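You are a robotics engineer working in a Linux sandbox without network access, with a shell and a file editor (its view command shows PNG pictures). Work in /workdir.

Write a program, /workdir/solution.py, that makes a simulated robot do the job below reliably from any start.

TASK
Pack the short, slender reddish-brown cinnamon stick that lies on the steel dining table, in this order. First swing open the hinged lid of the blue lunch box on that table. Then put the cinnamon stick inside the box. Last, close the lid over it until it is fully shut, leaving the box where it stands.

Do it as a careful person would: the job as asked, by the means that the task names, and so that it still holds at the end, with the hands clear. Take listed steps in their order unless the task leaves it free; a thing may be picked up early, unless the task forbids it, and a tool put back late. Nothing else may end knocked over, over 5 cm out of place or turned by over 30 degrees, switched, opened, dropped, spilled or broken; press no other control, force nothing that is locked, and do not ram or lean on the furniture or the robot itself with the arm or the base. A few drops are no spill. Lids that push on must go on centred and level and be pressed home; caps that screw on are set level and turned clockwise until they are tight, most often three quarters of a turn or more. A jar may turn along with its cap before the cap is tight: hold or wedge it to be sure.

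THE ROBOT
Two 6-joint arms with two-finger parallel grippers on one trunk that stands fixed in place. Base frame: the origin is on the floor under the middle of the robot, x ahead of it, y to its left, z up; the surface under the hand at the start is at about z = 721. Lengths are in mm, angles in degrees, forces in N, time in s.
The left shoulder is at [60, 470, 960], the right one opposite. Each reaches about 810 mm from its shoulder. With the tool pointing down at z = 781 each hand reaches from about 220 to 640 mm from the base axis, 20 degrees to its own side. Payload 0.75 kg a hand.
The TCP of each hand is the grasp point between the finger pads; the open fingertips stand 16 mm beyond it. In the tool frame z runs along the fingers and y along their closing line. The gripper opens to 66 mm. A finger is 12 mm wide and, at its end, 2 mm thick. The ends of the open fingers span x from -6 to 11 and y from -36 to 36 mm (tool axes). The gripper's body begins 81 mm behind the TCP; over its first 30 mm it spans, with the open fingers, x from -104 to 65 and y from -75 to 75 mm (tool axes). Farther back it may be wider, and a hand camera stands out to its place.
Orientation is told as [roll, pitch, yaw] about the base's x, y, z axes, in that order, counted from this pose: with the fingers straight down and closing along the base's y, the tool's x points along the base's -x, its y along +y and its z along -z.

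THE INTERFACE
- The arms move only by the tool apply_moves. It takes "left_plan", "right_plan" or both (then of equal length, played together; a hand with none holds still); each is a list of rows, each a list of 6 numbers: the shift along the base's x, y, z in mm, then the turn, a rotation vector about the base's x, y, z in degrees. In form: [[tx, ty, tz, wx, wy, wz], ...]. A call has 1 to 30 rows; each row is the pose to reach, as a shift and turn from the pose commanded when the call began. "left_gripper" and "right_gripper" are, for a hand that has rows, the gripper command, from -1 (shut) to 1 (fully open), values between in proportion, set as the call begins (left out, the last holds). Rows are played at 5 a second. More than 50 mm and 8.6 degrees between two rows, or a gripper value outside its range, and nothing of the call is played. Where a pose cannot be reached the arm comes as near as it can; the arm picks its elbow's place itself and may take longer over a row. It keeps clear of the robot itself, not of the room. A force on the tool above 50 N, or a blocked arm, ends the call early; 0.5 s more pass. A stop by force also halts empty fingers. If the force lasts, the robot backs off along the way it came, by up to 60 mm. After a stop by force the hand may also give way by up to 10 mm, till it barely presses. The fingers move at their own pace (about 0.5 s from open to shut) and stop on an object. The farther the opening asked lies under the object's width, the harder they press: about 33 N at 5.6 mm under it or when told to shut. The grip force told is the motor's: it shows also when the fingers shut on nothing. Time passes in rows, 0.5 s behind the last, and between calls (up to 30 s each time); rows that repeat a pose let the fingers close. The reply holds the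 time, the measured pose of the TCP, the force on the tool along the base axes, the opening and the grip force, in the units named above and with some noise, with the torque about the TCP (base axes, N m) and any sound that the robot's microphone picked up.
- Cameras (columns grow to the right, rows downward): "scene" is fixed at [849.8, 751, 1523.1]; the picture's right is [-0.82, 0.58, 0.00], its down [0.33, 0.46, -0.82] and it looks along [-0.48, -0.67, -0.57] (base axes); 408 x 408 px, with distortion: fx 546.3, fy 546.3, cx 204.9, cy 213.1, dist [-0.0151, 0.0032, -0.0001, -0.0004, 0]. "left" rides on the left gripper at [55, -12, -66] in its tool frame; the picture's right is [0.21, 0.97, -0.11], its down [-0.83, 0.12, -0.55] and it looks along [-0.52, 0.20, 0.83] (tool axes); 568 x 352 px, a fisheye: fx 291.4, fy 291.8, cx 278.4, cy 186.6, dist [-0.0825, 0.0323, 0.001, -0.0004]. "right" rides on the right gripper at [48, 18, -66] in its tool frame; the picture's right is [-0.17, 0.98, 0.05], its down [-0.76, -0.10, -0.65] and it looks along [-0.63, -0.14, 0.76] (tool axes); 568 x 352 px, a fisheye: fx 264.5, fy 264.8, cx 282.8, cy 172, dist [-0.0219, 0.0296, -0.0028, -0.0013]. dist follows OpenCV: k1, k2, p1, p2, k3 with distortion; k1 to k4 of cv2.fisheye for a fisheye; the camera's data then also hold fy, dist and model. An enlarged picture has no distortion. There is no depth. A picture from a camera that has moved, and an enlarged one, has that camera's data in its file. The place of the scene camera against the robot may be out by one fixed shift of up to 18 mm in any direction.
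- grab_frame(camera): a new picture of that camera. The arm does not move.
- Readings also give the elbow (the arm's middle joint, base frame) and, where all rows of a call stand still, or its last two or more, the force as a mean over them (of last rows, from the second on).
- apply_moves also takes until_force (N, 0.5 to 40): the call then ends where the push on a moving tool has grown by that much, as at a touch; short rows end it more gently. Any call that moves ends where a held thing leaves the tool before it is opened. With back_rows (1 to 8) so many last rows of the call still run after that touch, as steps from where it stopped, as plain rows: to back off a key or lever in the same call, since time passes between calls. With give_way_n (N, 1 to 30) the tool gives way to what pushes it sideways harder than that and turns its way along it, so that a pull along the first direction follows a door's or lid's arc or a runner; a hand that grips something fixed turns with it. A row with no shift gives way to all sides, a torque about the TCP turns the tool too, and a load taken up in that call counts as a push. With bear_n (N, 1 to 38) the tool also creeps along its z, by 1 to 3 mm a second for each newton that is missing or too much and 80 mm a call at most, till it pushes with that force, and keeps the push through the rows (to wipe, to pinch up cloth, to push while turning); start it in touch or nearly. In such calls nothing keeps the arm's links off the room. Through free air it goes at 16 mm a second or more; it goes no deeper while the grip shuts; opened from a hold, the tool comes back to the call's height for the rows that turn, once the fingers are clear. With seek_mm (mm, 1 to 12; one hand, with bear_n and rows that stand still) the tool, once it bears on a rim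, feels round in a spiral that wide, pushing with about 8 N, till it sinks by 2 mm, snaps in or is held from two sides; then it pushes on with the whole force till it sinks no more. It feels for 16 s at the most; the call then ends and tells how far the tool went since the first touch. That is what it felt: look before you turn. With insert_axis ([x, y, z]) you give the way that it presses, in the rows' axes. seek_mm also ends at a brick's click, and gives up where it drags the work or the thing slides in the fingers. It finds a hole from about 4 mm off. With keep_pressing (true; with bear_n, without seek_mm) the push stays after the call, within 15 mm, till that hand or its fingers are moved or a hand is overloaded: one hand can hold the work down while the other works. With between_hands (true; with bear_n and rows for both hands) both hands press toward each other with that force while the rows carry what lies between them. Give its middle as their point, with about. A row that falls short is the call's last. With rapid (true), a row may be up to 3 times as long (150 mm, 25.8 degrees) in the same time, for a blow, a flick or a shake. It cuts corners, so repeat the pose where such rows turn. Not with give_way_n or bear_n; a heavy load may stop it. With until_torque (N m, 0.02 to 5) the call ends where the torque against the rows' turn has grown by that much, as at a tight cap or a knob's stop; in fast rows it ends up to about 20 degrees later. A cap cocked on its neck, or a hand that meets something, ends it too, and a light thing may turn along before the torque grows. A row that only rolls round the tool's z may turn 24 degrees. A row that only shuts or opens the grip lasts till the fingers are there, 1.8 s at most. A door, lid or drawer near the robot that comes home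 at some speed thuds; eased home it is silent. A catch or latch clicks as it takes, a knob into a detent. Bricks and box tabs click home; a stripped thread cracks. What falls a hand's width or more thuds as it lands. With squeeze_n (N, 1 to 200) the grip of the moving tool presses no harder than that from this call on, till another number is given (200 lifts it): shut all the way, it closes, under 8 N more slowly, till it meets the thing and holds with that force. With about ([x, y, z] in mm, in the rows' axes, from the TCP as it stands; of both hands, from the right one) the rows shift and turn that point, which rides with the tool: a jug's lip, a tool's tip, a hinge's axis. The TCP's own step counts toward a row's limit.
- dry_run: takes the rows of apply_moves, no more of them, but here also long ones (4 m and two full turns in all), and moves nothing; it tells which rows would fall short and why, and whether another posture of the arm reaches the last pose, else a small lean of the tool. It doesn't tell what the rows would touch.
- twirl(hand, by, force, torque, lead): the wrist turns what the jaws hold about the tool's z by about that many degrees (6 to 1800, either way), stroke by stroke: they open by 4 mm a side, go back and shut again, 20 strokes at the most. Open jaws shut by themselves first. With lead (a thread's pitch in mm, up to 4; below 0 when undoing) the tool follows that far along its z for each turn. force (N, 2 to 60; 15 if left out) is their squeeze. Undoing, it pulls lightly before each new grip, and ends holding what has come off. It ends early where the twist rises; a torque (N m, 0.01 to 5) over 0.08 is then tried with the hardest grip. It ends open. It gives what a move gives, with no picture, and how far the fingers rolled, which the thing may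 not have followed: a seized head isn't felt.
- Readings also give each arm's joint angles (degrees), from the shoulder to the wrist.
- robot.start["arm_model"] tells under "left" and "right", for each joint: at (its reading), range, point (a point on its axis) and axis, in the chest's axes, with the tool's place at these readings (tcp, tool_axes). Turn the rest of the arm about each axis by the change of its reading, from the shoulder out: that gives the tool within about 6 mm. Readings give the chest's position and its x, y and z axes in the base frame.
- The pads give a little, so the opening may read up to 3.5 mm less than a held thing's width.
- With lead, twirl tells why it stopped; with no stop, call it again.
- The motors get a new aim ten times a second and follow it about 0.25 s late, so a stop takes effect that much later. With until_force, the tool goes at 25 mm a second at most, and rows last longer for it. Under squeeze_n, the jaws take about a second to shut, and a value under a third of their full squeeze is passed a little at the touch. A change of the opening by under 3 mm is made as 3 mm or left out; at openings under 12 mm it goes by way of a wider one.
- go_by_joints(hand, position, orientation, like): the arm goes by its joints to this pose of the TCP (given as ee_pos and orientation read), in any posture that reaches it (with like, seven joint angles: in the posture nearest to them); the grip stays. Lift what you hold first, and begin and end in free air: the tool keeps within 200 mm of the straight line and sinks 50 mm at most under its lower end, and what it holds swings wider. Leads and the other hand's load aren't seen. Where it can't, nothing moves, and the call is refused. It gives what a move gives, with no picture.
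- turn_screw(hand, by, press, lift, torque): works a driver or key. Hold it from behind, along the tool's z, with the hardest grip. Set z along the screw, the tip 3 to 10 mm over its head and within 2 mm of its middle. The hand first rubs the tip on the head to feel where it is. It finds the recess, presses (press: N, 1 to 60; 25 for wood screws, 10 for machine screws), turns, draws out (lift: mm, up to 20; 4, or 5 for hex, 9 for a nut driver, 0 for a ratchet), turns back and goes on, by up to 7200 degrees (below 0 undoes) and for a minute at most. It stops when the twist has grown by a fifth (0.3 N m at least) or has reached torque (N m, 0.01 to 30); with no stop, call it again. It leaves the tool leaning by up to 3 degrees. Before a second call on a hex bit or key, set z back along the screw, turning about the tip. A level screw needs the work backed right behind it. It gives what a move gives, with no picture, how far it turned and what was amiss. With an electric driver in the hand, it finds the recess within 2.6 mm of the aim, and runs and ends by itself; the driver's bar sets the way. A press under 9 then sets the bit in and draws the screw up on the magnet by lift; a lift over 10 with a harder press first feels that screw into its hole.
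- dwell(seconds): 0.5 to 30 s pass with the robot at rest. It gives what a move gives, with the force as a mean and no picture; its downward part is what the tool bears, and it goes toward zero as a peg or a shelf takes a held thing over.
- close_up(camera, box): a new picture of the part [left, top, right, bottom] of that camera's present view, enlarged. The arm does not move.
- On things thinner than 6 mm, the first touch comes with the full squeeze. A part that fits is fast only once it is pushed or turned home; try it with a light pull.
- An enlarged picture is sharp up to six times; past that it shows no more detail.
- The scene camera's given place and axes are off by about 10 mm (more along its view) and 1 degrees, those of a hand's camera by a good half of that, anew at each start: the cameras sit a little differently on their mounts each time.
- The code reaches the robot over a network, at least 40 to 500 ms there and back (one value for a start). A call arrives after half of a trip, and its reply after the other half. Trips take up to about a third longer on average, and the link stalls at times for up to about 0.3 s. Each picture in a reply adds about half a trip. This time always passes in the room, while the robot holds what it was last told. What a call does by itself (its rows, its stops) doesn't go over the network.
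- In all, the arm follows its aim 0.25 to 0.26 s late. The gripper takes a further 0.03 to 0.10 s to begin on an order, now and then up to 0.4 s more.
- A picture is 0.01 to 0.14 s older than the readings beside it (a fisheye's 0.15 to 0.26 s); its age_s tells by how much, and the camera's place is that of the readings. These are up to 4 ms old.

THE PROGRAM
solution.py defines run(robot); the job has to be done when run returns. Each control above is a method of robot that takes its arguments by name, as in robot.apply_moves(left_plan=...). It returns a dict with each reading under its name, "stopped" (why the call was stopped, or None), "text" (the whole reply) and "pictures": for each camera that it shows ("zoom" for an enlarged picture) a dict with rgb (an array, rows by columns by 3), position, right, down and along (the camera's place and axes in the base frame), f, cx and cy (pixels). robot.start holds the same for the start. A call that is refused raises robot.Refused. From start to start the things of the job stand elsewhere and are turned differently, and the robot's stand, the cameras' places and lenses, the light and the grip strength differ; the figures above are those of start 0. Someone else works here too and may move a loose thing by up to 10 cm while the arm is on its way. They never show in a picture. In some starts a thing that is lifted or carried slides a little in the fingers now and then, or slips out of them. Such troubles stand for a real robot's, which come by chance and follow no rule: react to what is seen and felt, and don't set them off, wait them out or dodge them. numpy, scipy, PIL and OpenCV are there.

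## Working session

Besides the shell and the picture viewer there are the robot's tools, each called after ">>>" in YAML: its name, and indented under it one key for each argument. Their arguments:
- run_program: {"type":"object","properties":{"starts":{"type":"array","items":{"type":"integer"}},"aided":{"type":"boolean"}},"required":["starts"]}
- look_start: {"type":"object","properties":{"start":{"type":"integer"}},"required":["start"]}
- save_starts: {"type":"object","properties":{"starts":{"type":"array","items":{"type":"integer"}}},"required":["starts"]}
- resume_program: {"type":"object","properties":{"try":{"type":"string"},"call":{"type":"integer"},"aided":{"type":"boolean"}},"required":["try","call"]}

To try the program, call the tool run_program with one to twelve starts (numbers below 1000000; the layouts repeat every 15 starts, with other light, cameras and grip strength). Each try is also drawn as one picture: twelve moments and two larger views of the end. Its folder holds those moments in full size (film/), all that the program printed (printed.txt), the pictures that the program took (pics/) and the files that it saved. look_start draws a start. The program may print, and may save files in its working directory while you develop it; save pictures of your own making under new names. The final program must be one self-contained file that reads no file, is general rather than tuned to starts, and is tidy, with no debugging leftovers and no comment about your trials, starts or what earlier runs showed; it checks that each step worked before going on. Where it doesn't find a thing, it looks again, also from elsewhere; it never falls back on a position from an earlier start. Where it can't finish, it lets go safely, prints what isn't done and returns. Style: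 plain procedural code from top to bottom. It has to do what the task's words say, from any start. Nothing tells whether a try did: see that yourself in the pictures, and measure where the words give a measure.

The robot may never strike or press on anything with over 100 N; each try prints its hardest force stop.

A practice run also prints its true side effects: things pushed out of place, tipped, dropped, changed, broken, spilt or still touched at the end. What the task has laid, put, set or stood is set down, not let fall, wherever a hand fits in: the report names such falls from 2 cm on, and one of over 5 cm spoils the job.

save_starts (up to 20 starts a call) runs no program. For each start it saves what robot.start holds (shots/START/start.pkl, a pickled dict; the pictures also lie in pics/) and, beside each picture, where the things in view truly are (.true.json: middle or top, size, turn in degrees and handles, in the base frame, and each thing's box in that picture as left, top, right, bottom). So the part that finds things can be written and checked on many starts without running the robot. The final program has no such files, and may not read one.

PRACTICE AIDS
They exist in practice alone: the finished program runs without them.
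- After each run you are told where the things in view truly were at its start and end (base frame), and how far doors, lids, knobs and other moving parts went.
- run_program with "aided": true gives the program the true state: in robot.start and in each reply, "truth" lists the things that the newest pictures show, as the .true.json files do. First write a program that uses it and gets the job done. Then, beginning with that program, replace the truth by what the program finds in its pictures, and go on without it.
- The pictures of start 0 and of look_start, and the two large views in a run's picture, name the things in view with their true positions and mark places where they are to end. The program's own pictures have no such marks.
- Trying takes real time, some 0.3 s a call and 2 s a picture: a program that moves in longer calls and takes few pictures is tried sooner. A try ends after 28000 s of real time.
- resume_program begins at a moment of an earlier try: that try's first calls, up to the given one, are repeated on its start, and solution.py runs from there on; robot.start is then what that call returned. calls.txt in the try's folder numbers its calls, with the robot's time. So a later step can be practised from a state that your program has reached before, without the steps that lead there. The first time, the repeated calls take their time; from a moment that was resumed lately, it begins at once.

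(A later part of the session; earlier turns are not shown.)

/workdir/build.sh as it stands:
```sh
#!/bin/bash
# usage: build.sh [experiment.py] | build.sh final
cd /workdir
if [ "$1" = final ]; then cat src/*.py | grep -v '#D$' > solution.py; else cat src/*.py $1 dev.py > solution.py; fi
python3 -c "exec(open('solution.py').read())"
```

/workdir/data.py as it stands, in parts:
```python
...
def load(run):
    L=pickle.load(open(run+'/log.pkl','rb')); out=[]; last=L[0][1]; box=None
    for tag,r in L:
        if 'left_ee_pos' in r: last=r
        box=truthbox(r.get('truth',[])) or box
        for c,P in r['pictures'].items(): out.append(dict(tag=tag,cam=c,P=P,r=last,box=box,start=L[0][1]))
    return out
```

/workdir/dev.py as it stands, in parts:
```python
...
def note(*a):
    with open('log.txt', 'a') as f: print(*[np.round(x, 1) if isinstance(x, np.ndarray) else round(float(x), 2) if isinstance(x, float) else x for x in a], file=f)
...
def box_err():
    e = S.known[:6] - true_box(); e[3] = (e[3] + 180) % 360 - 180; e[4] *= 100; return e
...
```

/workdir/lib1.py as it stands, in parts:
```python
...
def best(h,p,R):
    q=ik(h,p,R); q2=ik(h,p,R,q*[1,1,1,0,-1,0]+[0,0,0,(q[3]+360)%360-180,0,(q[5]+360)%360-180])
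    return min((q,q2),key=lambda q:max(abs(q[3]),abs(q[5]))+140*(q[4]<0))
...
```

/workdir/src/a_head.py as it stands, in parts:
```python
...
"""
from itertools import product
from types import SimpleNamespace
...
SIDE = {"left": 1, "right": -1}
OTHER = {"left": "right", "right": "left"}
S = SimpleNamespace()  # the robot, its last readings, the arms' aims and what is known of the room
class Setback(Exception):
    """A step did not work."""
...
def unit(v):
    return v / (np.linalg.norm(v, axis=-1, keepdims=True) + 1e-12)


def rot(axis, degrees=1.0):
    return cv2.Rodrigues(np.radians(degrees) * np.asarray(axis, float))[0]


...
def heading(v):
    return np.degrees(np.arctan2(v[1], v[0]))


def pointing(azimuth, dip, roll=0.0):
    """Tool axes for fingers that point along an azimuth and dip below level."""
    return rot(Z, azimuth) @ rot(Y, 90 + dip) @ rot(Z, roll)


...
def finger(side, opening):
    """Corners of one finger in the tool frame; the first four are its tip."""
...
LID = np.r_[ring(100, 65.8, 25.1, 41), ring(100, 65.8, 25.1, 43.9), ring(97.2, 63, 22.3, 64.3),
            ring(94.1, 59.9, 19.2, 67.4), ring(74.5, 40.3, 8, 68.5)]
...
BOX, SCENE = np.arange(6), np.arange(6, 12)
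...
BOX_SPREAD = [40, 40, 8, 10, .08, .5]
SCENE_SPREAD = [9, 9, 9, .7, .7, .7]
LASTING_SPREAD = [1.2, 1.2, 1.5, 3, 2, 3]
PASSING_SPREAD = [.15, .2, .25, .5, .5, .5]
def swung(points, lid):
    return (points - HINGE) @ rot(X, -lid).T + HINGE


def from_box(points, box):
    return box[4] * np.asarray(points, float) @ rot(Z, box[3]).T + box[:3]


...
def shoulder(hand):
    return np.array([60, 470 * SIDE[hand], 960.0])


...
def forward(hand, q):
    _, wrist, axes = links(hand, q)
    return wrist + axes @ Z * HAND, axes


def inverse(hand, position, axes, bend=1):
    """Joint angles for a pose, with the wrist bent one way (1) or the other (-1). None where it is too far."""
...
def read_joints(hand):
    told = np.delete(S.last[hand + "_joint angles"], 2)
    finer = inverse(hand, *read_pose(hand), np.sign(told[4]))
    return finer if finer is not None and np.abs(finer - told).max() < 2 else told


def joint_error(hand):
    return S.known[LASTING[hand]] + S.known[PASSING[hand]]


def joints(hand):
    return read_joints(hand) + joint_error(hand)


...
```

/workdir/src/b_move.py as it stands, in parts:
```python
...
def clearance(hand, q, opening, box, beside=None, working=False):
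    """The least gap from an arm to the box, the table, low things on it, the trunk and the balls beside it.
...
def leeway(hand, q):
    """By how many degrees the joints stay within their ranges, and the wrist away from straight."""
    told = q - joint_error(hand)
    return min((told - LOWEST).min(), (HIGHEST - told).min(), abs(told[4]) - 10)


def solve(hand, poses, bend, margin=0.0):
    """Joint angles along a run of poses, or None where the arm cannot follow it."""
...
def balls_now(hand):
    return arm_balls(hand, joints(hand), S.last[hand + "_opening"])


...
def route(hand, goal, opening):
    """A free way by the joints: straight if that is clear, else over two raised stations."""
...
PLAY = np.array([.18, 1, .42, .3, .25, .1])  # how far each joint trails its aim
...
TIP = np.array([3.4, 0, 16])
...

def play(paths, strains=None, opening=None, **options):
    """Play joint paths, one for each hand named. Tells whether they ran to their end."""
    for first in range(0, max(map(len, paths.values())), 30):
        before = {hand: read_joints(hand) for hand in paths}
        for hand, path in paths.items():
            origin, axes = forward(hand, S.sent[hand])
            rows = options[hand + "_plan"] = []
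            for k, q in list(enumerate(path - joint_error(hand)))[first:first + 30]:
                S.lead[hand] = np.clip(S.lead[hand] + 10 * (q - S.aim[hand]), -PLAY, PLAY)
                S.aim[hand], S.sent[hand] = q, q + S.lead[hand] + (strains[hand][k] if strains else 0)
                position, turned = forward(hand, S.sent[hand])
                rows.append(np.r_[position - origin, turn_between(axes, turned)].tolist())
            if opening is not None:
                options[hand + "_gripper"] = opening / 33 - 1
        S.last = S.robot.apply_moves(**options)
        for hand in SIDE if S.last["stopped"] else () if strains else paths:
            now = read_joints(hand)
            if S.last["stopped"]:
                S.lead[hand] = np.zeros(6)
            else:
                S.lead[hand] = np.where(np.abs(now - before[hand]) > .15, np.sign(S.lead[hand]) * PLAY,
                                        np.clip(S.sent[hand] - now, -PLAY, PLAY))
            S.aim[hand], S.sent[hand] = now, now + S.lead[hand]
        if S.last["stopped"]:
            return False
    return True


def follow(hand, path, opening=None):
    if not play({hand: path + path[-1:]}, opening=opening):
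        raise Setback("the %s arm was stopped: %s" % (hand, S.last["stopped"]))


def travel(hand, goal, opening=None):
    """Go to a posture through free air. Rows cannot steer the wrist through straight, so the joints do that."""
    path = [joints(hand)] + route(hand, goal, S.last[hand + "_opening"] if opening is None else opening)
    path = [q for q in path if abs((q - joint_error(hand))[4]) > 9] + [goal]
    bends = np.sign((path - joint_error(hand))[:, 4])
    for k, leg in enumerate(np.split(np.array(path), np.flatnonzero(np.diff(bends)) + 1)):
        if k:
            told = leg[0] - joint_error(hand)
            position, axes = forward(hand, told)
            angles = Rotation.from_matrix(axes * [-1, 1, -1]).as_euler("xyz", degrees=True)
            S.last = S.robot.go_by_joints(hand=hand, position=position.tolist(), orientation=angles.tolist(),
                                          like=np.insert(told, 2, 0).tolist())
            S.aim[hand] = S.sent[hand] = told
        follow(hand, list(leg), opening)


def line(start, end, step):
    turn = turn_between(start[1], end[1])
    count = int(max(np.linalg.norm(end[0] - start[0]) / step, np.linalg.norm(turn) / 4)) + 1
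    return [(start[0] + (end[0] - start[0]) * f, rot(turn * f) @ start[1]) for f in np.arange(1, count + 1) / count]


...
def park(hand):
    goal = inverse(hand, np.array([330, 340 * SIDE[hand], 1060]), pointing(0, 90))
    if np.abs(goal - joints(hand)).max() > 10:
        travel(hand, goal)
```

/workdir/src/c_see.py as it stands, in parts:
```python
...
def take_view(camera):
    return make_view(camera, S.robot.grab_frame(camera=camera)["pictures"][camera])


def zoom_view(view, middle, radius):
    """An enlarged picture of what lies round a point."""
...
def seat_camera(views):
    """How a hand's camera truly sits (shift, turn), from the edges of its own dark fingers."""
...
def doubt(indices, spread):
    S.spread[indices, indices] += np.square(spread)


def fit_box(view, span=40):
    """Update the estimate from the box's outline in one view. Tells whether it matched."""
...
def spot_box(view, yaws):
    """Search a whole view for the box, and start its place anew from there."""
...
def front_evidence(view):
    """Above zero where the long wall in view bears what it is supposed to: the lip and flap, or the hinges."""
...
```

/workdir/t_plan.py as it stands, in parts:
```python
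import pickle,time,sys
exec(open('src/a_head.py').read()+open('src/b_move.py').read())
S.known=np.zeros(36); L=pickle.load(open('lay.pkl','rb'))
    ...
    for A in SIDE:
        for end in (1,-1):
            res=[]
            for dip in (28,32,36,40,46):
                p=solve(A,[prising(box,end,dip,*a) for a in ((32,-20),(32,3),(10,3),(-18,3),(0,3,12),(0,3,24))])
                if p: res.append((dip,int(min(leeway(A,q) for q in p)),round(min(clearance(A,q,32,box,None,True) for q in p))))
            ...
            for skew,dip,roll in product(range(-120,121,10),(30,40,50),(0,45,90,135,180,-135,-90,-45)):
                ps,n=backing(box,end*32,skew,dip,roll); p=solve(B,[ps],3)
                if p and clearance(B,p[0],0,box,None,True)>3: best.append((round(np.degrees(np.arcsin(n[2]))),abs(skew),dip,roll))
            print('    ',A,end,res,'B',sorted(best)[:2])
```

```bash
cd /workdir && cat runs/036*/log.txt | cut -c1-300; cut -c1-150 runs/036*/calls.txt | grep -B1 -A1 go_by | head -12
```

```text
#1 park/travel l [ 329  341 1065] e [-0.5  1.1  5.4] q [ 25 -12 102   1  90  25] d5 -0.64 F [13 -7  8] 66.0  T [0. 0. 0. 0.] 
#2 park/travel r [ 329 -341 1060] e [-1.2 -0.6  0.5] q [ 25 -11 102   1  89  25] d5 -0.33 F [11  7  5] 66.0  T [0. 0. 0. 0.] 
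#3 experiment/travel r [ 496 -232  943] e [-3.5 -1.1 -7.4] q [ 28   9 113   6  15  11] d5 0.01 F [ 2 -1  7] 66.0  T [ 538. -100.  -53.   -0.] 0
#4 experiment/travel r [ 533 -217  931] e [ 36.5  15.8 -12.4] q [ 29  16 115   7 -11   7] d5 -4.0 F [ 1 -1  6] 66.0  T [ 538. -100.  -53.   -0.] 0
#5 experiment/travel r [ 544 -219  912] e [ -2.3  -1.4 -13.5] q [ 30  26 120  10 -45   0] d5 -0.13 F [3 0 6] 66.0  T [ 538. -100.  -53.   -0.] 0
#6 experiment/glide r [ 585 -218  910] e [ 0.3  1.  -1.6] q [ 27  30 112   6 -40   2] d5 0.11 F [-12  -4   4] 66.0  T [ 538. -100.  -53.   -0.] 0
#7 experiment/glide r [ 585 -223  907] e [ 0.6 -4.1 -5. ] q [ 27  30 112  10 -39  49] d5 -2.15 F [  8   3 -10] 66.0  T [ 538. -100.  -53.   -0.] 0
#8 experiment/glide r [ 544 -216  916] e [-0.4  2.6  4. ] q [ 29  25 120   6 -43   2] d5 2.49 F [11  4 -9] 66.0  T [ 538. -100.  -53.   -0.] 0
#9 park/travel r [ 535 -217  924] e [0.  0.4 0.4] q [ 29  17 116   6 -15   6] d5 -1.13 F [  1   0 -11] 66.0  T [ 538. -100.  -53.   -0.] 0
#10 park/travel r [ 500 -233  918] e [-35.1 -16.7  -5.7] q [ 28  12 114   5  12  10] d5 4.25 F [ 1  1 -9] 66.0  T [ 538. -100.  -53.   -0.] 0
#11 park/travel r [ 331 -341 1054] e [ 0.6 -0.8 -5.9] q [ 26 -10 103   0  89  26] d5 0.01 F [ 1  2 -7] 66.0  T [ 538. -100.  -53.   -0.] 0
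#12 _run_code/experiment r [ 517 -223  930] e [  92.3 -104.4   44.2] q [ 29  13 115 -28   1  24] d5 -16.5 F [-1  2  4] 66.0  T [ 538. -100.  -53.   -0.] 0 right hand out of reach, approached as far as the arm can: row 18 (row 18: the arm can't take that pose from this posture; short by 15.0 mm and 5
Traceback (most recent call last):
  File "solution.py", line 714, in run
    try: job(Spy(robot))
         ~~~^^^^^^^^^^^^
  File "solution.py", line 673, in experiment
    park(h)
    ~~~~^^^
  File "solution.py", line 353, in park
    travel(hand, goal)
    ~~~~~~^^^^^^^^^^^^
  File "solution.py", line 329, in travel
    follow(hand, list(leg), opening)
    ~~~~~~^^^^^^^^^^^^^^^^^^^^^^^^^^
  File "solution.py", line 312, in follow
    if not play({hand: path + path[-1:]}, opening=opening):
           ~~~~^^^^^^^^^^^^^^^^^^^^^^^^^^^^^^^^^^^^^^^^^^^
  File "solution.py", line 297, in play
    S.last = S.robot.apply_moves(**options)
             ~~~~~~~~~~~~~~~~~~~^^^^^^^^^^^
  File "solution.py", line 699, in call
    r = getattr(self.r, name)(**kw); self.n += 1; self.see(name, kw, r)
Refused: row 1 steps farther than a row can; nothing moved

cpu 0.11
3 9.3 s apply_moves
4 10.7 s go_by_joints
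5 12.9 s apply_moves
--
9 23.8 s apply_moves
10 25.2 s go_by_joints
11 28.7 s apply_moves
```

```bash
cd /workdir && python3 - <<'EOF'
s=open('src/b_move.py').read()
a=s.index('def travel('); b=s.index('def line(')
s=s[:a]+'''def travel(hand, goal, opening=None):
    """Go to a posture through free air. Rows cannot steer the wrist through straight; its joints can."""
    error = joint_error(hand)
    path = [joints(hand)] + route(hand, goal, S.last[hand + "_opening"] if opening is None else opening)
    for k, (bent, leg) in enumerate(groupby(path, lambda q: np.sign(int((q - error)[4] / 9)))):
        leg = list(leg)
        if bent and k:
            position, axes = forward(hand, leg[0] - error)
            angles = Rotation.from_matrix(axes * [-1, 1, -1]).as_euler("xyz", degrees=True)
            S.last = S.robot.go_by_joints(hand=hand, position=position.tolist(), orientation=angles.tolist(),
                                          like=np.insert(leg[0] - error, 2, 0).tolist())
            come_to_rest(hand, S.lead[hand])
        if bent:
            follow(hand, leg, opening)


'''+s[b:]
a=s.index('        for hand in SIDE if S.last'); b=s.index('def follow(')
s=s[:a]+'''        if S.last["stopped"]:
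            for hand in paths:
                come_to_rest(hand, np.zeros(6))
            return False
        for hand in () if strains else paths:
            now = read_joints(hand)
            come_to_rest(hand, np.where(np.abs(now - before[hand]) > .15, np.sign(S.lead[hand]) * PLAY,
                                        np.clip(S.sent[hand] - now, -PLAY, PLAY)))
    return True


'''+s[b:]
s=s.replace('def play(paths','''def come_to_rest(hand, lead):
    """Take the joints as they stand for the aim that has been reached. This also takes up the arm's sag."""
    S.aim[hand], S.lead[hand], S.sent[hand] = read_joints(hand), lead, read_joints(hand) + lead


def play(paths''')
open('src/b_move.py','w').write(s)
s=open('src/a_head.py').read().replace('import product','import groupby, product')
open('src/a_head.py','w').write(s)
s=open('t_plan.py').read()
s=s.replace("for end in (1,-1):","for end,bend in product((1,-1),(1,-1)):").replace("(0,3,24))])","(0,3,24))],bend)").replace("(32,-20),(32,3),(10,3),(-18,3)","(30,-20),(30,3),(10,3),(-12,3)")
s=s.replace("p=solve(B,[ps],3)","p=solve(B,[ps],1,3) or solve(B,[ps],-1,3)").replace("A,end,res","A,end,bend,res").replace("[:2])","[:1])").replace("(28,32,36,40,46)","(28,34,40)")
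open('t_plan.py','w').write(s)
EOF
python3 t_plan.py
```

```text
0 [460.  28.  -6.]
     right 1 -1 [(28, 11, -4), (34, 12, 4), (40, 13, 8)] B [(8, 0, 30, 0)]
     right -1 1 [(28, 3, -4), (34, 8, 4), (40, 14, 8)] B [(8, 0, 30, -45)]
     right -1 -1 [(28, 13, -4), (34, 14, 4), (40, 14, 8)] B [(8, 0, 30, -45)]
1 [ 508.  -65. -178.]
     left 1 1 [(28, 3, -4), (34, 2, 4), (40, 1, 8)] B [(8, 0, 30, 0)]
     left 1 -1 [(28, 3, -4), (34, 2, 4), (40, 1, 8)] B [(8, 0, 30, 0)]
2 [541.  92. -32.]
     right 1 -1 [(28, 7, -4)] B [(8, 40, 30, -90)]
     right -1 -1 [(28, 4, -4)] B [(8, 10, 40, -90)]
3 [577. -80. -27.]
     right 1 -1 [(28, 14, -5), (34, 15, 3), (40, 12, 12)] B []
     right -1 1 [(34, 2, 3), (40, 11, 9)] B [(8, 50, 30, 0)]
     right -1 -1 [(28, 15, -5), (34, 16, 3), (40, 11, 9)] B [(8, 50, 30, 0)]
4 [555. -23. -93.]
     right 1 1 [(28, 3, -2), (34, 3, 1), (40, 2, 4)] B []
     right 1 -1 [(28, 3, -2), (34, 3, 1), (40, 2, 4)] B []
5 [502.  87. -61.]
     right 1 1 [(28, 1, 2), (34, 8, 9), (40, 5, 11)] B [(8, 60, 50, 90)]
     right 1 -1 [(28, 9, 2), (34, 9, 9), (40, 5, 11)] B [(8, 60, 50, 90)]
     right -1 -1 [(28, 6, -3), (34, 7, 3)] B [(8, 40, 50, -135)]
6 [349. 107. -87.]
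     left 1 -1 [(28, 18, -50), (34, 21, -42), (40, 23, -37)] B [(8, 80, 30, 0)]
     left -1 1 [(40, 0, -35)] B [(48, 110, 50, -45)]
     left -1 -1 [(28, 20, -50), (34, 22, -39), (40, 23, -35)] B [(48, 110, 50, -45)]
7 [513. 224. -66.]
     left 1 -1 [(28, 14, -1), (34, 16, 3), (40, 18, 10)] B []
     left -1 1 [(28, 0, -3), (34, 3, -1), (40, 8, 3)] B []
     left -1 -1 [(28, 17, -3), (34, 19, -1), (40, 20, 3)] B []
8 [ 459.  -79. -126.]
     left 1 -1 [(28, 15, -4), (34, 13, -1)] B [(8, 10, 50, -135)]
     left -1 -1 [(28, 16, 0), (34, 10, 2), (40, 4, 11)] B [(8, 40, 30, -135)]
9 [ 484. -109.  167.]
10 [ 546. -139.  -48.]
     right 1 -1 [(28, 24, -6), (34, 14, -3), (40, 6, 1)] B []
     right -1 -1 [(28, 24, -6), (34, 13, -3), (40, 3, 1)] B []
11 [499. -23.   0.]
     right 1 -1 [(28, 5, -3), (34, 6, 2), (40, 6, 6)] B [(8, 0, 30, 0)]
     right -1 1 [(28, 9, -3), (34, 9, 2), (40, 9, 6)] B [(8, 0, 30, -45)]
     right -1 -1 [(28, 9, -3), (34, 9, 2), (40, 9, 6)] B [(8, 0, 30, -45)]
12 [ 538. -101.  -53.]
     right 1 -1 [(28, 23, -2), (34, 12, 1), (40, 2, 5)] B []
     right -1 -1 [(28, 23, -2), (34, 12, 1), (40, 2, 5)] B [(8, 80, 30, 0)]
13 [ 493. -138.  -69.]
     right 1 -1 [(28, 24, -5), (34, 23, 3), (40, 14, 12)] B []
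     right -1 -1 [(28, 25, -5), (34, 23, 3), (40, 16, 9)] B []
14 [ 347. -172.  157.]
```

```bash
cd /workdir && cat > src/e_task.py <<'EOF'
# ---------------------------------------------------------------- looking round

def gaze(hand, target, azimuth, dip=50, distance=240):
    """A view of a point from a hand's camera, as nearly along the given direction as the arm allows."""
    now, beside, choices = joints(hand), balls_now(OTHER[hand]), []
    for turn, steeper, roll, farther in product(range(-180, 180, 20), (0, 15, 30), range(0, 360, 45), (0, 70, 140)):
        sight = pointing(azimuth + turn, dip + steeper, roll)
        axes = sight @ rot(Y, 24)
        q = inverse(hand, target - sight @ Z * (distance + farther) - axes @ [52, 0, -66], axes)
        if q is not None and leeway(hand, q) > 5:
            choices.append((abs(turn) + steeper + farther / 2 + np.abs(q - now).sum() / 20, q))
    for _, q in sorted(choices, key=lambda choice: choice[0]):
        if clearance(hand, q, 66, S.known[BOX], beside) > 35:
            travel(hand, q, 66)
            return take_view(hand)
    raise Setback("the %s hand finds no place to look from" % hand)


def from_shoulder(hand, point):
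    return heading(point - shoulder(hand))


def survey():
    """Find the box and which way it faces, and learn how the cameras and arms truly stand."""
    for hand in SIDE:
        park(hand)
    scene = take_view("scene")
    if spot_box(scene, range(0, 180, 10)):
        fit_box(zoom_view(scene, from_box([0, 0, 35], S.known), 170))
    note('scene', box_err()) #D
    middle, views = from_box([0, 0, 35], S.known), []
    for hand in SIDE:
        own = [take_view(hand)]
        across = (S.known[3] - from_shoulder(hand, middle)) % 180 - 90
        for turn, dip in ((across, 35), (across - 80 * np.sign(across), 45), (across / 2, 75)):
            own.append(gaze(hand, middle, from_shoulder(hand, middle) + turn, dip))
        park(hand)
        S.seat[hand] = seat_camera(own)
        note('seat', hand, S.seat[hand]) #D
        views += own[1:]
    known, spread = S.known.copy(), S.spread.copy()
    votes = [front_evidence(view) for view in views if fit_box(view) or spot_box(view, S.known[3] + np.arange(-90, 90, 10))]
    note('votes', np.array(votes)) #D
    facing = unit(S.known[:2]) @ rot(Z, S.known[3])[:2, 1]
    known[BOX] = S.known[BOX]
    known[3] += 180 * (sum(votes) + 2 * facing < 0)
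    S.known, S.spread = known, spread
    for view in views:
        fit_box(view)
        note('fit', view['camera'], S.match, box_err(), joint_error(view['camera'])) #D


def check_box(view, shift=1.0):
    """Bring the estimate up to date from a new view; the box may have shifted by about so much."""
    doubt([0, 1, 3], [shift, shift, shift / 2])
    seen = fit_box(view, 25) or spot_box(view, S.known[3] + np.arange(-40, 41, 10))
    note('check', view['camera'], seen, S.match, box_err(), view['camera'] in SIDE and joint_error(view['camera'])) #D
    return seen


# ---------------------------------------------------------------- the catch

CLAW, CLAW_OPENING = np.array([-1.25, 0, 16]), 32


def prising(box, end, dip, twist, push=0.0, lid=0.0):
    """The pose that sets the fingertips' upper corners either side of one end of the lip."""
    inward = rot(Z, box[3]) @ Y
    axes = rot(inward, -end * twist) @ pointing(heading(inward), dip)
    return from_box(swung([end * 33, -66.8, 40.5], lid), box) + inward * push - axes @ CLAW, axes


def backing(box, along, skew, dip, roll, back=0.0):
    """The pose that lays shut fingers against the lid from behind, and the normal where they touch."""
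    axes, turn = pointing(skew - 90, dip, roll), rot(Z, box[3])
    shape = (np.r_[finger(1, 2), finger(-1, 2)] - TIP) @ axes.T / box[4] + [along, 0, 51]
    around, up = np.radians(np.mgrid[-70:71:5, 0:80:4].reshape(2, -1))
    normals = np.array([np.sin(around) * np.cos(up), np.cos(around) * np.cos(up), np.sin(up)])
    depths = ((LID @ normals).max(0) - (shape @ normals).min(0)) / normals[1]
    normal = turn @ normals[:, depths.argmin()]
    return (from_box([along, depths.min(), 51], box) - turn @ axes @ TIP + normal * back, turn @ axes), normal


def begin(robot):
    S.robot, S.last, S.stick = robot, robot.start, None
    S.known = np.zeros(36)
    S.known[BOX] = 450, 0, 721, 0, 1.05, 0
    S.spread = np.diag(np.square(BOX_SPREAD + SCENE_SPREAD + LASTING_SPREAD * 2 + PASSING_SPREAD * 2))
    S.seat, S.aim, S.lead, S.sent = {}, {}, {}, {}
    for hand in SIDE:
        come_to_rest(hand, np.zeros(6))


def run(robot):
    begin(robot)
    survey()
EOF
cat > x2.py <<'EOF'
def experiment(robot):
    begin(robot); survey()
    t=TRUE.get('cinnamon quill')
    sc=take_view('scene'); zoom_view(sc,np.array([330,0,721.]),300)
    for h in SIDE:
        gaze(h,np.array([320,120*SIDE[h],721.]),0,70,340); park(h)
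    if t:
        c=np.array(t['centre']); h='left' if c[1]>0 else 'right'
        gaze(h,c,0,66,170); gaze(h,c,-90*SIDE[h],66,130); park(h)
EOF
./build.sh x2.py
```

```text
(no output)
```

>>> run_program:
  starts: [0,1,2,3,4,5,6,7]
  aided: true

```text
start 0: the program ran to its end; ended at 38 s after 17 calls; force stops 0; side effects: none; picture: runs/037_start0/film.png
truly, at the start (base frame, mm): lunch box lid middle [460.0, 26.0, 785.0], turned to -0.0 degrees (shut 0.0, open 105.0); cinnamon quill middle [290.0, 5.0, 728.0], turned 71.0 degrees; lunch box middle [460.0, 28.0, 742.0], turned -6.0 degrees; chopstick middle [371.0, 296.0, 724.0], turned 1.0 degrees; chopstick middle [370.0, 310.0, 724.0], turned 1.0 degrees; used rice bowl middle [301.0, 395.0, 748.0], turned -101.0 degrees
truly, at the end (base frame, mm): lunch box lid middle [460.0, 26.0, 785.0], turned to -0.0 degrees (shut 0.0, open 105.0); cinnamon quill middle [290.0, 5.0, 728.0], turned 71.0 degrees; lunch box middle [460.0, 28.0, 742.0], turned -6.0 degrees; used rice bowl middle [301.0, 395.0, 748.0], turned -101.0 degrees; chopstick middle [370.0, 310.0, 724.0], turned 1.0 degrees; chopstick middle [371.0, 296.0, 724.0], turned 1.0 degrees
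truly, parts that move: lunch box lid turns from 0 (shut) to 105 (open) degrees: -0 at the start, -0 to -0 on the way, -0 at the end; table drawer slides from 0 (shut) to 255 (open) mm: 0 at the start, 0 to 0 on the way, 0 at the end
    ~~~~~~~~~~~~~~~~~~~^^^^^^^^^^^
  File "solution.py", line 793, in call
    r = getattr(self.r, name)(**kw); self.n += 1; self.see(name, kw, r)
           ~~~~~~~~~~~~^^
Refused: row 21 steps farther than a row can; nothing moved

start 1: the program ran to its end; ended at 81 s after 34 calls; force stops 0; side effects: none; picture: runs/037_start1/film.png
truly, at the start (base frame, mm): lunch box lid middle [508.0, -63.0, 786.0], turned to -0.0 degrees (shut 0.0, open 105.0); cinnamon quill middle [262.0, 42.0, 729.0], turned -127.0 degrees; lunch box middle [508.0, -65.0, 743.0], turned -178.0 degrees; chopstick middle [429.0, 109.0, 726.0], turned -4.0 degrees; chopstick middle [412.0, 176.0, 726.0], turned 10.0 degrees; used rice bowl middle [417.0, 265.0, 749.0], turned -94.0 degrees; table drawer middle [351.0, 112.0, 626.0], slid to 0.0 (shut 0.0, open 255.0)
truly, at the end (base frame, mm): lunch box lid middle [508.0, -63.0, 786.0], turned to -0.0 degrees (shut 0.0, open 105.0); cinnamon quill middle [262.0, 42.0, 729.0], turned -127.0 degrees; used rice bowl middle [417.0, 265.0, 749.0], turned -94.0 degrees; chopstick middle [412.0, 176.0, 726.0], turned 10.0 degrees; chopstick middle [429.0, 109.0, 726.0], turned -4.0 degrees
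truly, parts that move: lunch box lid turns from 0 (shut) to 105 (open) degrees: -0 at the start, -0 to -0 on the way, -0 at the end; table drawer slides from 0 (shut) to 255 (open) mm: 0 at the start, 0 to 0 on the way, 0 at the end

start 2: the program ran to its end; ended at 84 s after 34 calls; force stops 0; side effects: none; picture: runs/037_start2/film.png
truly, at the start (base frame, mm): lunch box lid middle [540.0, 90.0, 791.0], turned to -0.0 degrees (shut 0.0, open 105.0); cinnamon quill middle [339.0, 109.0, 727.0], turned -56.0 degrees; chopstick middle [400.0, 249.0, 724.0], turned 0.0 degrees; chopstick middle [400.0, 263.0, 724.0], turned 0.0 degrees; used rice bowl middle [435.0, 383.0, 748.0], turned -111.0 degrees; lunch box middle [541.0, 92.0, 744.0], turned -32.0 degrees
truly, at the end (base frame, mm): lunch box lid middle [540.0, 90.0, 791.0], turned to -0.0 degrees (shut 0.0, open 105.0); cinnamon quill middle [339.0, 109.0, 727.0], turned -56.0 degrees; used rice bowl middle [435.0, 383.0, 748.0], turned -111.0 degrees; chopstick middle [400.0, 263.0, 724.0], turned 0.0 degrees; chopstick middle [400.0, 249.0, 724.0], turned 0.0 degrees
truly, parts that move: lunch box lid turns from 0 (shut) to 105 (open) degrees: -0 at the start, -0 to -0 on the way, -0 at the end; table drawer slides from 0 (shut) to 255 (open) mm: 0 at the start, 0 to 0 on the way, 0 at the end

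start 3: the program ran to its end; ended at 81 s after 34 calls; force stops 0; side effects: none; picture: runs/037_start3/film.png
truly, at the start (base frame, mm): lunch box lid middle [576.0, -82.0, 789.0], turned to -0.0 degrees (shut 0.0, open 105.0); cinnamon quill middle [361.0, -259.0, 732.0], turned -6.0 degrees; chopstick middle [416.0, 85.0, 729.0], turned -22.0 degrees; chopstick middle [458.0, 101.0, 729.0], turned -16.0 degrees; used rice bowl middle [453.0, 210.0, 753.0], turned -39.0 degrees; lunch box middle [577.0, -80.0, 746.0], turned -27.0 degrees; table drawer middle [415.0, 40.0, 629.0], slid to 0.0 (shut 0.0, open 255.0)
truly, at the end (base frame, mm): lunch box lid middle [576.0, -82.0, 789.0], turned to -0.0 degrees (shut 0.0, open 105.0); cinnamon quill middle [361.0, -259.0, 732.0], turned -6.0 degrees; used rice bowl middle [453.0, 210.0, 753.0], turned -39.0 degrees; chopstick middle [416.0, 85.0, 729.0], turned -22.0 degrees; chopstick middle [458.0, 101.0, 729.0], turned -16.0 degrees
truly, parts that move: lunch box lid turns from 0 (shut) to 105 (open) degrees: -0 at the start, -0 to -0 on the way, -0 at the end; table drawer slides from 0 (shut) to 255 (open) mm: 0 at the start, 0 to 0 on the way, 0 at the end

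start 4: the program ran to its end; ended at 75 s after 34 calls; force stops 0; side effects: none; picture: runs/037_start4/film.png
truly, at the start (base frame, mm): lunch box lid middle [552.0, -23.0, 784.0], turned to -0.0 degrees (shut 0.0, open 105.0); cinnamon quill middle [343.0, 143.0, 723.0], turned 128.0 degrees; lunch box middle [555.0, -23.0, 739.0], turned -93.0 degrees; chopstick middle [400.0, 277.0, 720.0], turned -4.0 degrees; chopstick middle [401.0, 291.0, 720.0], turned -4.0 degrees; table drawer middle [368.0, 102.0, 620.0], slid to 0.0 (shut 0.0, open 255.0)
truly, at the end (base frame, mm): lunch box lid middle [552.0, -23.0, 784.0], turned to -0.0 degrees (shut 0.0, open 105.0); cinnamon quill middle [343.0, 143.0, 723.0], turned 128.0 degrees; used rice bowl middle [408.0, 376.0, 744.0], turned -94.0 degrees; chopstick middle [401.0, 291.0, 720.0], turned -4.0 degrees; chopstick middle [400.0, 277.0, 720.0], turned -4.0 degrees
truly, parts that move: lunch box lid turns from 0 (shut) to 105 (open) degrees: -0 at the start, -0 to -0 on the way, -0 at the end; table drawer slides from 0 (shut) to 255 (open) mm: 0 at the start, 0 to 0 on the way, 0 at the end

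start 5: the program ran to its end; ended at 89 s after 35 calls; force stops 0; side effects: none; picture: runs/037_start5/film.png
truly, at the start (base frame, mm): lunch box lid middle [499.0, 86.0, 783.0], turned to -0.0 degrees (shut 0.0, open 105.0); cinnamon quill middle [312.0, -42.0, 717.0], turned -89.0 degrees; chopstick middle [400.0, 225.0, 713.0], turned 6.0 degrees; chopstick middle [398.0, 239.0, 713.0], turned 6.0 degrees; lunch box middle [502.0, 87.0, 734.0], turned -61.0 degrees; used rice bowl middle [387.0, 366.0, 737.0], turned -91.0 degrees; table drawer middle [361.0, 99.0, 613.0], slid to 0.0 (shut 0.0, open 255.0)
truly, at the end (base frame, mm): lunch box lid middle [499.0, 86.0, 783.0], turned to -0.0 degrees (shut 0.0, open 105.0); cinnamon quill middle [312.0, -42.0, 717.0], turned -89.0 degrees; used rice bowl middle [387.0, 366.0, 737.0], turned -91.0 degrees; chopstick middle [398.0, 239.0, 713.0], turned 6.0 degrees; chopstick middle [400.0, 225.0, 713.0], turned 6.0 degrees
truly, parts that move: lunch box lid turns from 0 (shut) to 105 (open) degrees: -0 at the start, -0 to -0 on the way, -0 at the end; table drawer slides from 0 (shut) to 255 (open) mm: 0 at the start, 0 to 0 on the way, 0 at the end

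start 6: the program ran to its end; ended at 76 s after 33 calls; force stops 0; side effects: none; picture: runs/037_start6/film.png
truly, at the start (base frame, mm): lunch box lid middle [347.0, 107.0, 785.0], turned to -0.0 degrees (shut 0.0, open 105.0); cinnamon quill middle [247.0, -63.0, 728.0], turned -45.0 degrees; lunch box middle [349.0, 107.0, 743.0], turned -87.0 degrees; used rice bowl middle [291.0, 376.0, 749.0], turned -93.0 degrees; chopstick middle [308.0, 265.0, 726.0], turned 3.0 degrees; chopstick middle [309.0, 251.0, 726.0], turned 3.0 degrees; table drawer middle [360.0, 132.0, 626.0], slid to 0.0 (shut 0.0, open 255.0)
truly, at the end (base frame, mm): lunch box lid middle [347.0, 107.0, 785.0], turned to -0.0 degrees (shut 0.0, open 105.0); cinnamon quill middle [247.0, -63.0, 728.0], turned -45.0 degrees; lunch box top [349.0, 107.0, 726.0], turned -87.0 degrees; used rice bowl middle [291.0, 376.0, 749.0], turned -93.0 degrees; chopstick middle [308.0, 265.0, 726.0], turned 3.0 degrees; chopstick middle [309.0, 251.0, 726.0], turned 3.0 degrees; lunch box middle [349.0, 107.0, 743.0], turned -87.0 degrees
truly, parts that move: lunch box lid turns from 0 (shut) to 105 (open) degrees: -0 at the start, -0 to -0 on the way, -0 at the end; table drawer slides from 0 (shut) to 255 (open) mm: 0 at the start, 0 to 0 on the way, 0 at the end

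start 7: the program ran to its end; ended at 42 s after 18 calls; force stops 0; side effects: none; picture: runs/037_start7/film.png
truly, at the start (base frame, mm): lunch box lid middle [511.0, 223.0, 790.0], turned to -0.0 degrees (shut 0.0, open 105.0); cinnamon quill middle [310.0, 202.0, 727.0], turned 111.0 degrees; used rice bowl middle [357.0, 471.0, 748.0], turned -104.0 degrees; chopstick middle [419.0, 385.0, 724.0], turned 4.0 degrees; chopstick middle [420.0, 371.0, 724.0], turned 4.0 degrees; lunch box middle [513.0, 224.0, 743.0], turned -66.0 degrees; table drawer middle [416.0, 173.0, 624.0], slid to 0.0 (shut 0.0, open 255.0)
truly, at the end (base frame, mm): lunch box lid middle [511.0, 223.0, 790.0], turned to -0.0 degrees (shut 0.0, open 105.0); cinnamon quill middle [310.0, 202.0, 727.0], turned 111.0 degrees; lunch box middle [513.0, 224.0, 743.0], turned -66.0 degrees; chopstick middle [420.0, 371.0, 724.0], turned 4.0 degrees; chopstick middle [419.0, 385.0, 724.0], turned 4.0 degrees; used rice bowl middle [357.0, 471.0, 748.0], turned -104.0 degrees
truly, parts that move: lunch box lid turns from 0 (shut) to 105 (open) degrees: -0 at the start, -0 to -0 on the way, -0 at the end; table drawer slides from 0 (shut) to 255 (open) mm: 0 at the start, 0 to 0 on the way, 0 at the end
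survey()
                  ~~~~~~^^
  File "solution.py", line 701, in survey
    own.append(gaze(hand, middle, from_shoulder(hand, middle) + turn, dip))
               ~~~~^^^^^^^^^^^^^^^^^^^^^^^^^^^^^^^^^^^^^^^^^^^^^^^^^^^^^^^
  File "solution.py", line 681, in gaze
    raise Setback("the %s hand finds no place to look from" % hand)
<run_path>.Setback: the right hand finds no place to look from
```

```bash
cd /workdir && for k in 0 1 2 3 4 5 6 7; do echo == $k; grep -v '^#' runs/037_start$k/log.txt | grep -E '^(scene|votes|fit|cpu)' | (head -2; tail -3) 2>/dev/null | cut -c1-130;  grep -E '^fit' runs/037_start$k/log.txt | awk '{printf "%s ",$3}'; grep -E '^fit' runs/037_start$k/log.txt | tail -1;  grep -E 'short|reach' runs/037_start$k/log.txt | cut -c1-330; done; grep '^#' runs/037_start0/log.txt | tail -3 | cut -c1-150; grep -A12 Traceb runs/037_start0/log.txt | grep File
```

```text
== 0
scene [ 3.9 20.5  0.6 -0.3 -2.5 -0.1]
cpu 1.5
== 1
scene [  3.   -0.8  -2.  180.   -0.4  -0.2]
votes [-0.4  0.   0.  -1.3  0.   0. ]
1.0 0.99 0.96 1.0 1.0 0.98 fit right 0.98 [ 5.4 -7.5  1.7 -0.5 -1.5 -0.1] [-0.3 -0.1  0.  -1.4 -0.1 -3.1]
== 2
scene [ -12.2   -0.1   -0.9 -179.6   -0.5    0.1]
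votes [-1.2  0.   0.  -0.3  0.   0. ]
0.93 0.91 0.96 0.96 0.99 1.0 fit right 1.0 [ 3.8  2.8  3.6  0.6 -2.3 -0.1] [ 0.4 -0.  -0.3 -0.7 -1.5  0.7]
== 3
scene [   4.1   -2.6   -6.1 -179.4   -1.5   -0.2]
votes [-1.4  0.   0.  -0.4  0.   0. ]
0.92 0.87 0.98 1.0 0.99 1.0 fit right 1.0 [-1.4  2.4  3.4  0.6 -1.8 -0.2] [-0.6 -0.1 -0.2  2.3  0.8 -0.1]
== 4
scene [-17.7  -3.3   3.  179.9   1.4  -0.2]
votes [-0.6  0.   0.  -0.5  0.   0. ]
0.9 0.85 0.98 0.87 1.0 0.99 fit right 0.99 [ 6.2 -4.1  2.6 -0.4 -1.5 -0.1] [-0.7 -0.2 -0.   0.6 -0.4 -1. ]
== 5
scene [ -3.2 -16.4  13.1 179.7  -1.8  -0.2]
votes [-0.3  0.   0.  -0.5  0.   0. ]
0.98 0.99 0.96 0.97 0.97 0.99 fit right 0.99 [ 0.1  1.5  2.5 -0.1 -2.  -0.3] [-1.4 -0.3  0.3  3.7 -0.  -2.9]
== 6
scene [  4.4   6.8  -3.1 179.1   0.1  -0.2]
votes [-0.5  0.   0.  -0.6  0.   0. ]
0.99 0.97 0.89 0.99 0.99 0.99 fit right 0.99 [ 1.3 -1.7 -2.9 -0.3 -1.1 -0.2] [-0.   0.4  0.  -1.4  0.8  2.6]
== 7
scene [  28.5  -18.2   -1.9 -178.5   -2.    -0.2]
cpu 1.52
#11 gaze/travel l [460 103 907] e [ 0.2 -1.9  2.1] q [31 33 77 36 62 79] d5 4.83 F [-12   6   0] 65.9  T [460.  28.  -6.  -0.] 0
#13 park/travel l [ 333  339 1075] e [ 2.9 -1.4 14.6] q [ 24 -10  99   2  92  24] d5 -2.19 F [12 -6  5] 65.9  T [460.  28.  -6.  -0.] 0
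#15 gaze/travel r [467 -85 837] e [-3.1 -2.2 -9.6] q [26 51 72 64 70 -9] d5 0.12 F [-15  -9   4] 65.9  T [460.  28.  -6.  -0.] 0
  File "solution.py", line 808, in run
  File "solution.py", line 763, in experiment
  File "solution.py", line 701, in survey
  File "solution.py", line 679, in gaze
```

```bash
cd /workdir && python3 - <<'EOF'
s=open('src/b_move.py').read()
s=s.replace("np.clip(S.lead[hand] + 10 * (q - S.aim[hand]), -PLAY, PLAY)","(S.lead[hand] + (10 * (q - S.aim[hand])).clip(-PLAY, PLAY)).clip(-PLAY, PLAY)")
s=s.replace("np.linalg.norm(turn) / 4)) + 1","np.linalg.norm(turn) / 4)) + 2")
open('src/b_move.py','w').write(s)
s=open('src/e_task.py').read()
s=s.replace("(0, 15, 30), range(0, 360, 45), (0, 70, 140))","(-15, 0, 15), range(0, 360, 45), (0, 80, 200))").replace("abs(turn) + steeper +","abs(turn) + abs(steeper) +")
open('src/e_task.py','w').write(s)
EOF
cat > t_plan.py <<'EOF'
import pickle,time,sys,glob
exec(''.join(l for f in sorted(glob.glob('src/*.py')) for l in open(f) if not l.endswith('#D\n')))
S.known=np.zeros(36); L=pickle.load(open('lay.pkl','rb')); L[12][0][[2,4]]=710,1.1
np.set_printoptions(linewidth=200,suppress=True)
if __name__=='__main__':
  for k,(box,S.stick) in enumerate(L):
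    print(k,box[[0,1,3]].round())
    for A in SIDE:
        for end in (1,-1):
            res=[]
            for dip,tw,bend in product((28,34,40),(28,18),(-1,)):
                p=solve(A,[prising(box,end,dip,*a) for a in ((tw,-20),(tw,3),(10,3),(-12,3),(0,3,12),(0,3,24))],bend)
                if p: res.append((dip,tw,int(min(leeway(A,q) for q in p)),round(min(clearance(A,q,32,box,None,True) for q in p))))
            if not res: continue
            B=OTHER[A]; best=[]; a=from_box([end*33,-66,42],box)
            for along,skew,dip,roll in product((33,55,75,88),range(-120,121,10),(24,34,45),range(0,360,45)):
                ps,n=backing(box,end*along,skew,dip,roll); p=solve(B,[ps],1,2) or solve(B,[ps],-1,2)
                if p and clearance(B,p[0],0,box,None,True)>3:
                    u=ps[0]+ps[1]@TIP-a; g=(heading(u)-box[3]-90+180)%360-180; mis=(heading(n)-heading(u)+180)%360-180; ph=np.degrees(np.arcsin(n[2]))
                    best.append(tuple(int(round(x)) for x in (abs(g)+abs(mis)+ph/2+abs(skew)/20,g,mis,ph,along,skew,dip,roll)))
            print('    ',A,end,res[:3],'B',sorted(best)[:1])
EOF
python3 t_plan.py
```

```text
0 [460.  28.  -6.]
     right 1 [(28, 28, 11, -3), (28, 18, 11, -1), (34, 28, 12, 4)] B [(4, 0, 0, 8, 33, -10, 24, 45)]
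     right -1 [(28, 28, 14, -3), (28, 18, 16, -1), (34, 28, 15, 4)] B [(4, 0, 0, 8, 33, -10, 24, 0)]
1 [ 508.  -65. -178.]
     left 1 [(28, 28, 3, -3), (28, 18, 7, -1), (34, 28, 3, 4)] B [(4, 0, 0, 8, 33, -10, 24, 0)]
2 [541.  92. -32.]
     right 1 [(28, 28, 7, -5), (28, 18, 7, -4), (34, 28, 1, -2)] B [(6, 0, 0, 8, 33, 30, 45, 90)]
     right -1 [(28, 28, 4, -5), (28, 18, 4, -4)] B [(4, 0, 0, 8, 33, 10, 34, 90)]
3 [577. -80. -27.]
     right 1 [(28, 28, 14, -4), (28, 18, 14, -1), (34, 28, 15, 4)] B []
     right -1 [(28, 28, 16, -4), (28, 18, 18, -1), (34, 28, 17, 4)] B [(6, 0, 0, 8, 33, 40, 34, 0)]
4 [555. -23. -93.]
     left -1 [(28, 28, 0, -2), (28, 18, 4, -2), (34, 18, 4, 4)] B []
     right 1 [(28, 28, 3, -2), (28, 18, 7, -2), (34, 28, 3, 0)] B []
5 [502.  87. -61.]
     left -1 [(28, 18, 0, -2), (34, 18, 2, 2), (40, 18, 3, 9)] B []
     right 1 [(28, 28, 10, 3), (28, 18, 12, 5), (34, 28, 10, 11)] B [(7, 0, 0, 8, 33, 60, 45, 0)]
     right -1 [(28, 28, 7, -2), (28, 18, 7, -2), (34, 28, 7, 4)] B [(6, 0, 0, 8, 33, 40, 45, 0)]
6 [349. 107. -87.]
     left 1 [(28, 28, 18, -49), (28, 18, 18, -46), (34, 28, 21, -42)] B [(12, 0, 0, 16, 33, -80, 45, 90)]
     left -1 [(28, 28, 20, -49), (28, 18, 23, -44), (34, 28, 22, -38)] B []
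7 [513. 224. -66.]
     left 1 [(28, 28, 14, 0), (28, 18, 14, 2), (34, 28, 16, 3)] B []
     left -1 [(28, 28, 18, -3), (28, 18, 20, -3), (34, 28, 19, -1)] B []
8 [ 459.  -79. -126.]
     left 1 [(28, 28, 15, -4), (28, 18, 15, -4), (34, 28, 13, -2)] B [(4, 0, 0, 8, 33, -10, 45, 0)]
     left -1 [(28, 28, 16, 1), (28, 18, 17, 1), (34, 28, 10, 2)] B [(6, 0, 0, 8, 33, -50, 24, 0)]
9 [ 484. -109.  167.]
10 [ 546. -139.  -48.]
     right 1 [(28, 28, 24, -6), (28, 18, 24, -3), (34, 28, 14, -4)] B []
     right -1 [(28, 28, 24, -6), (28, 18, 24, -3), (34, 28, 13, -4)] B [(14, 0, 0, 20, 33, 80, 34, 270)]
11 [499. -23.   0.]
     right 1 [(28, 28, 5, -2), (28, 18, 5, 0), (34, 28, 6, 2)] B [(4, 0, 0, 8, 33, -10, 34, 0)]
     right -1 [(28, 28, 9, -2), (28, 18, 12, 0), (34, 28, 10, 2)] B [(4, 0, 0, 8, 33, -10, 24, 0)]
12 [ 538. -101.  -53.]
     right 1 [(28, 28, 22, -5), (28, 18, 23, -4), (34, 28, 13, -2)] B []
     right -1 [(28, 28, 22, -5), (28, 18, 23, -4), (34, 28, 13, -2)] B [(12, 0, 0, 16, 33, 80, 45, 270)]
13 [ 493. -138.  -69.]
     right 1 [(28, 28, 25, -4), (28, 18, 26, -2), (34, 28, 23, 4)] B []
     right -1 [(28, 28, 25, -4), (28, 18, 25, -2), (34, 28, 23, 4)] B [(24, 9, 1, 20, 55, 90, 45, 90)]
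14 [ 347. -172.  157.]
```

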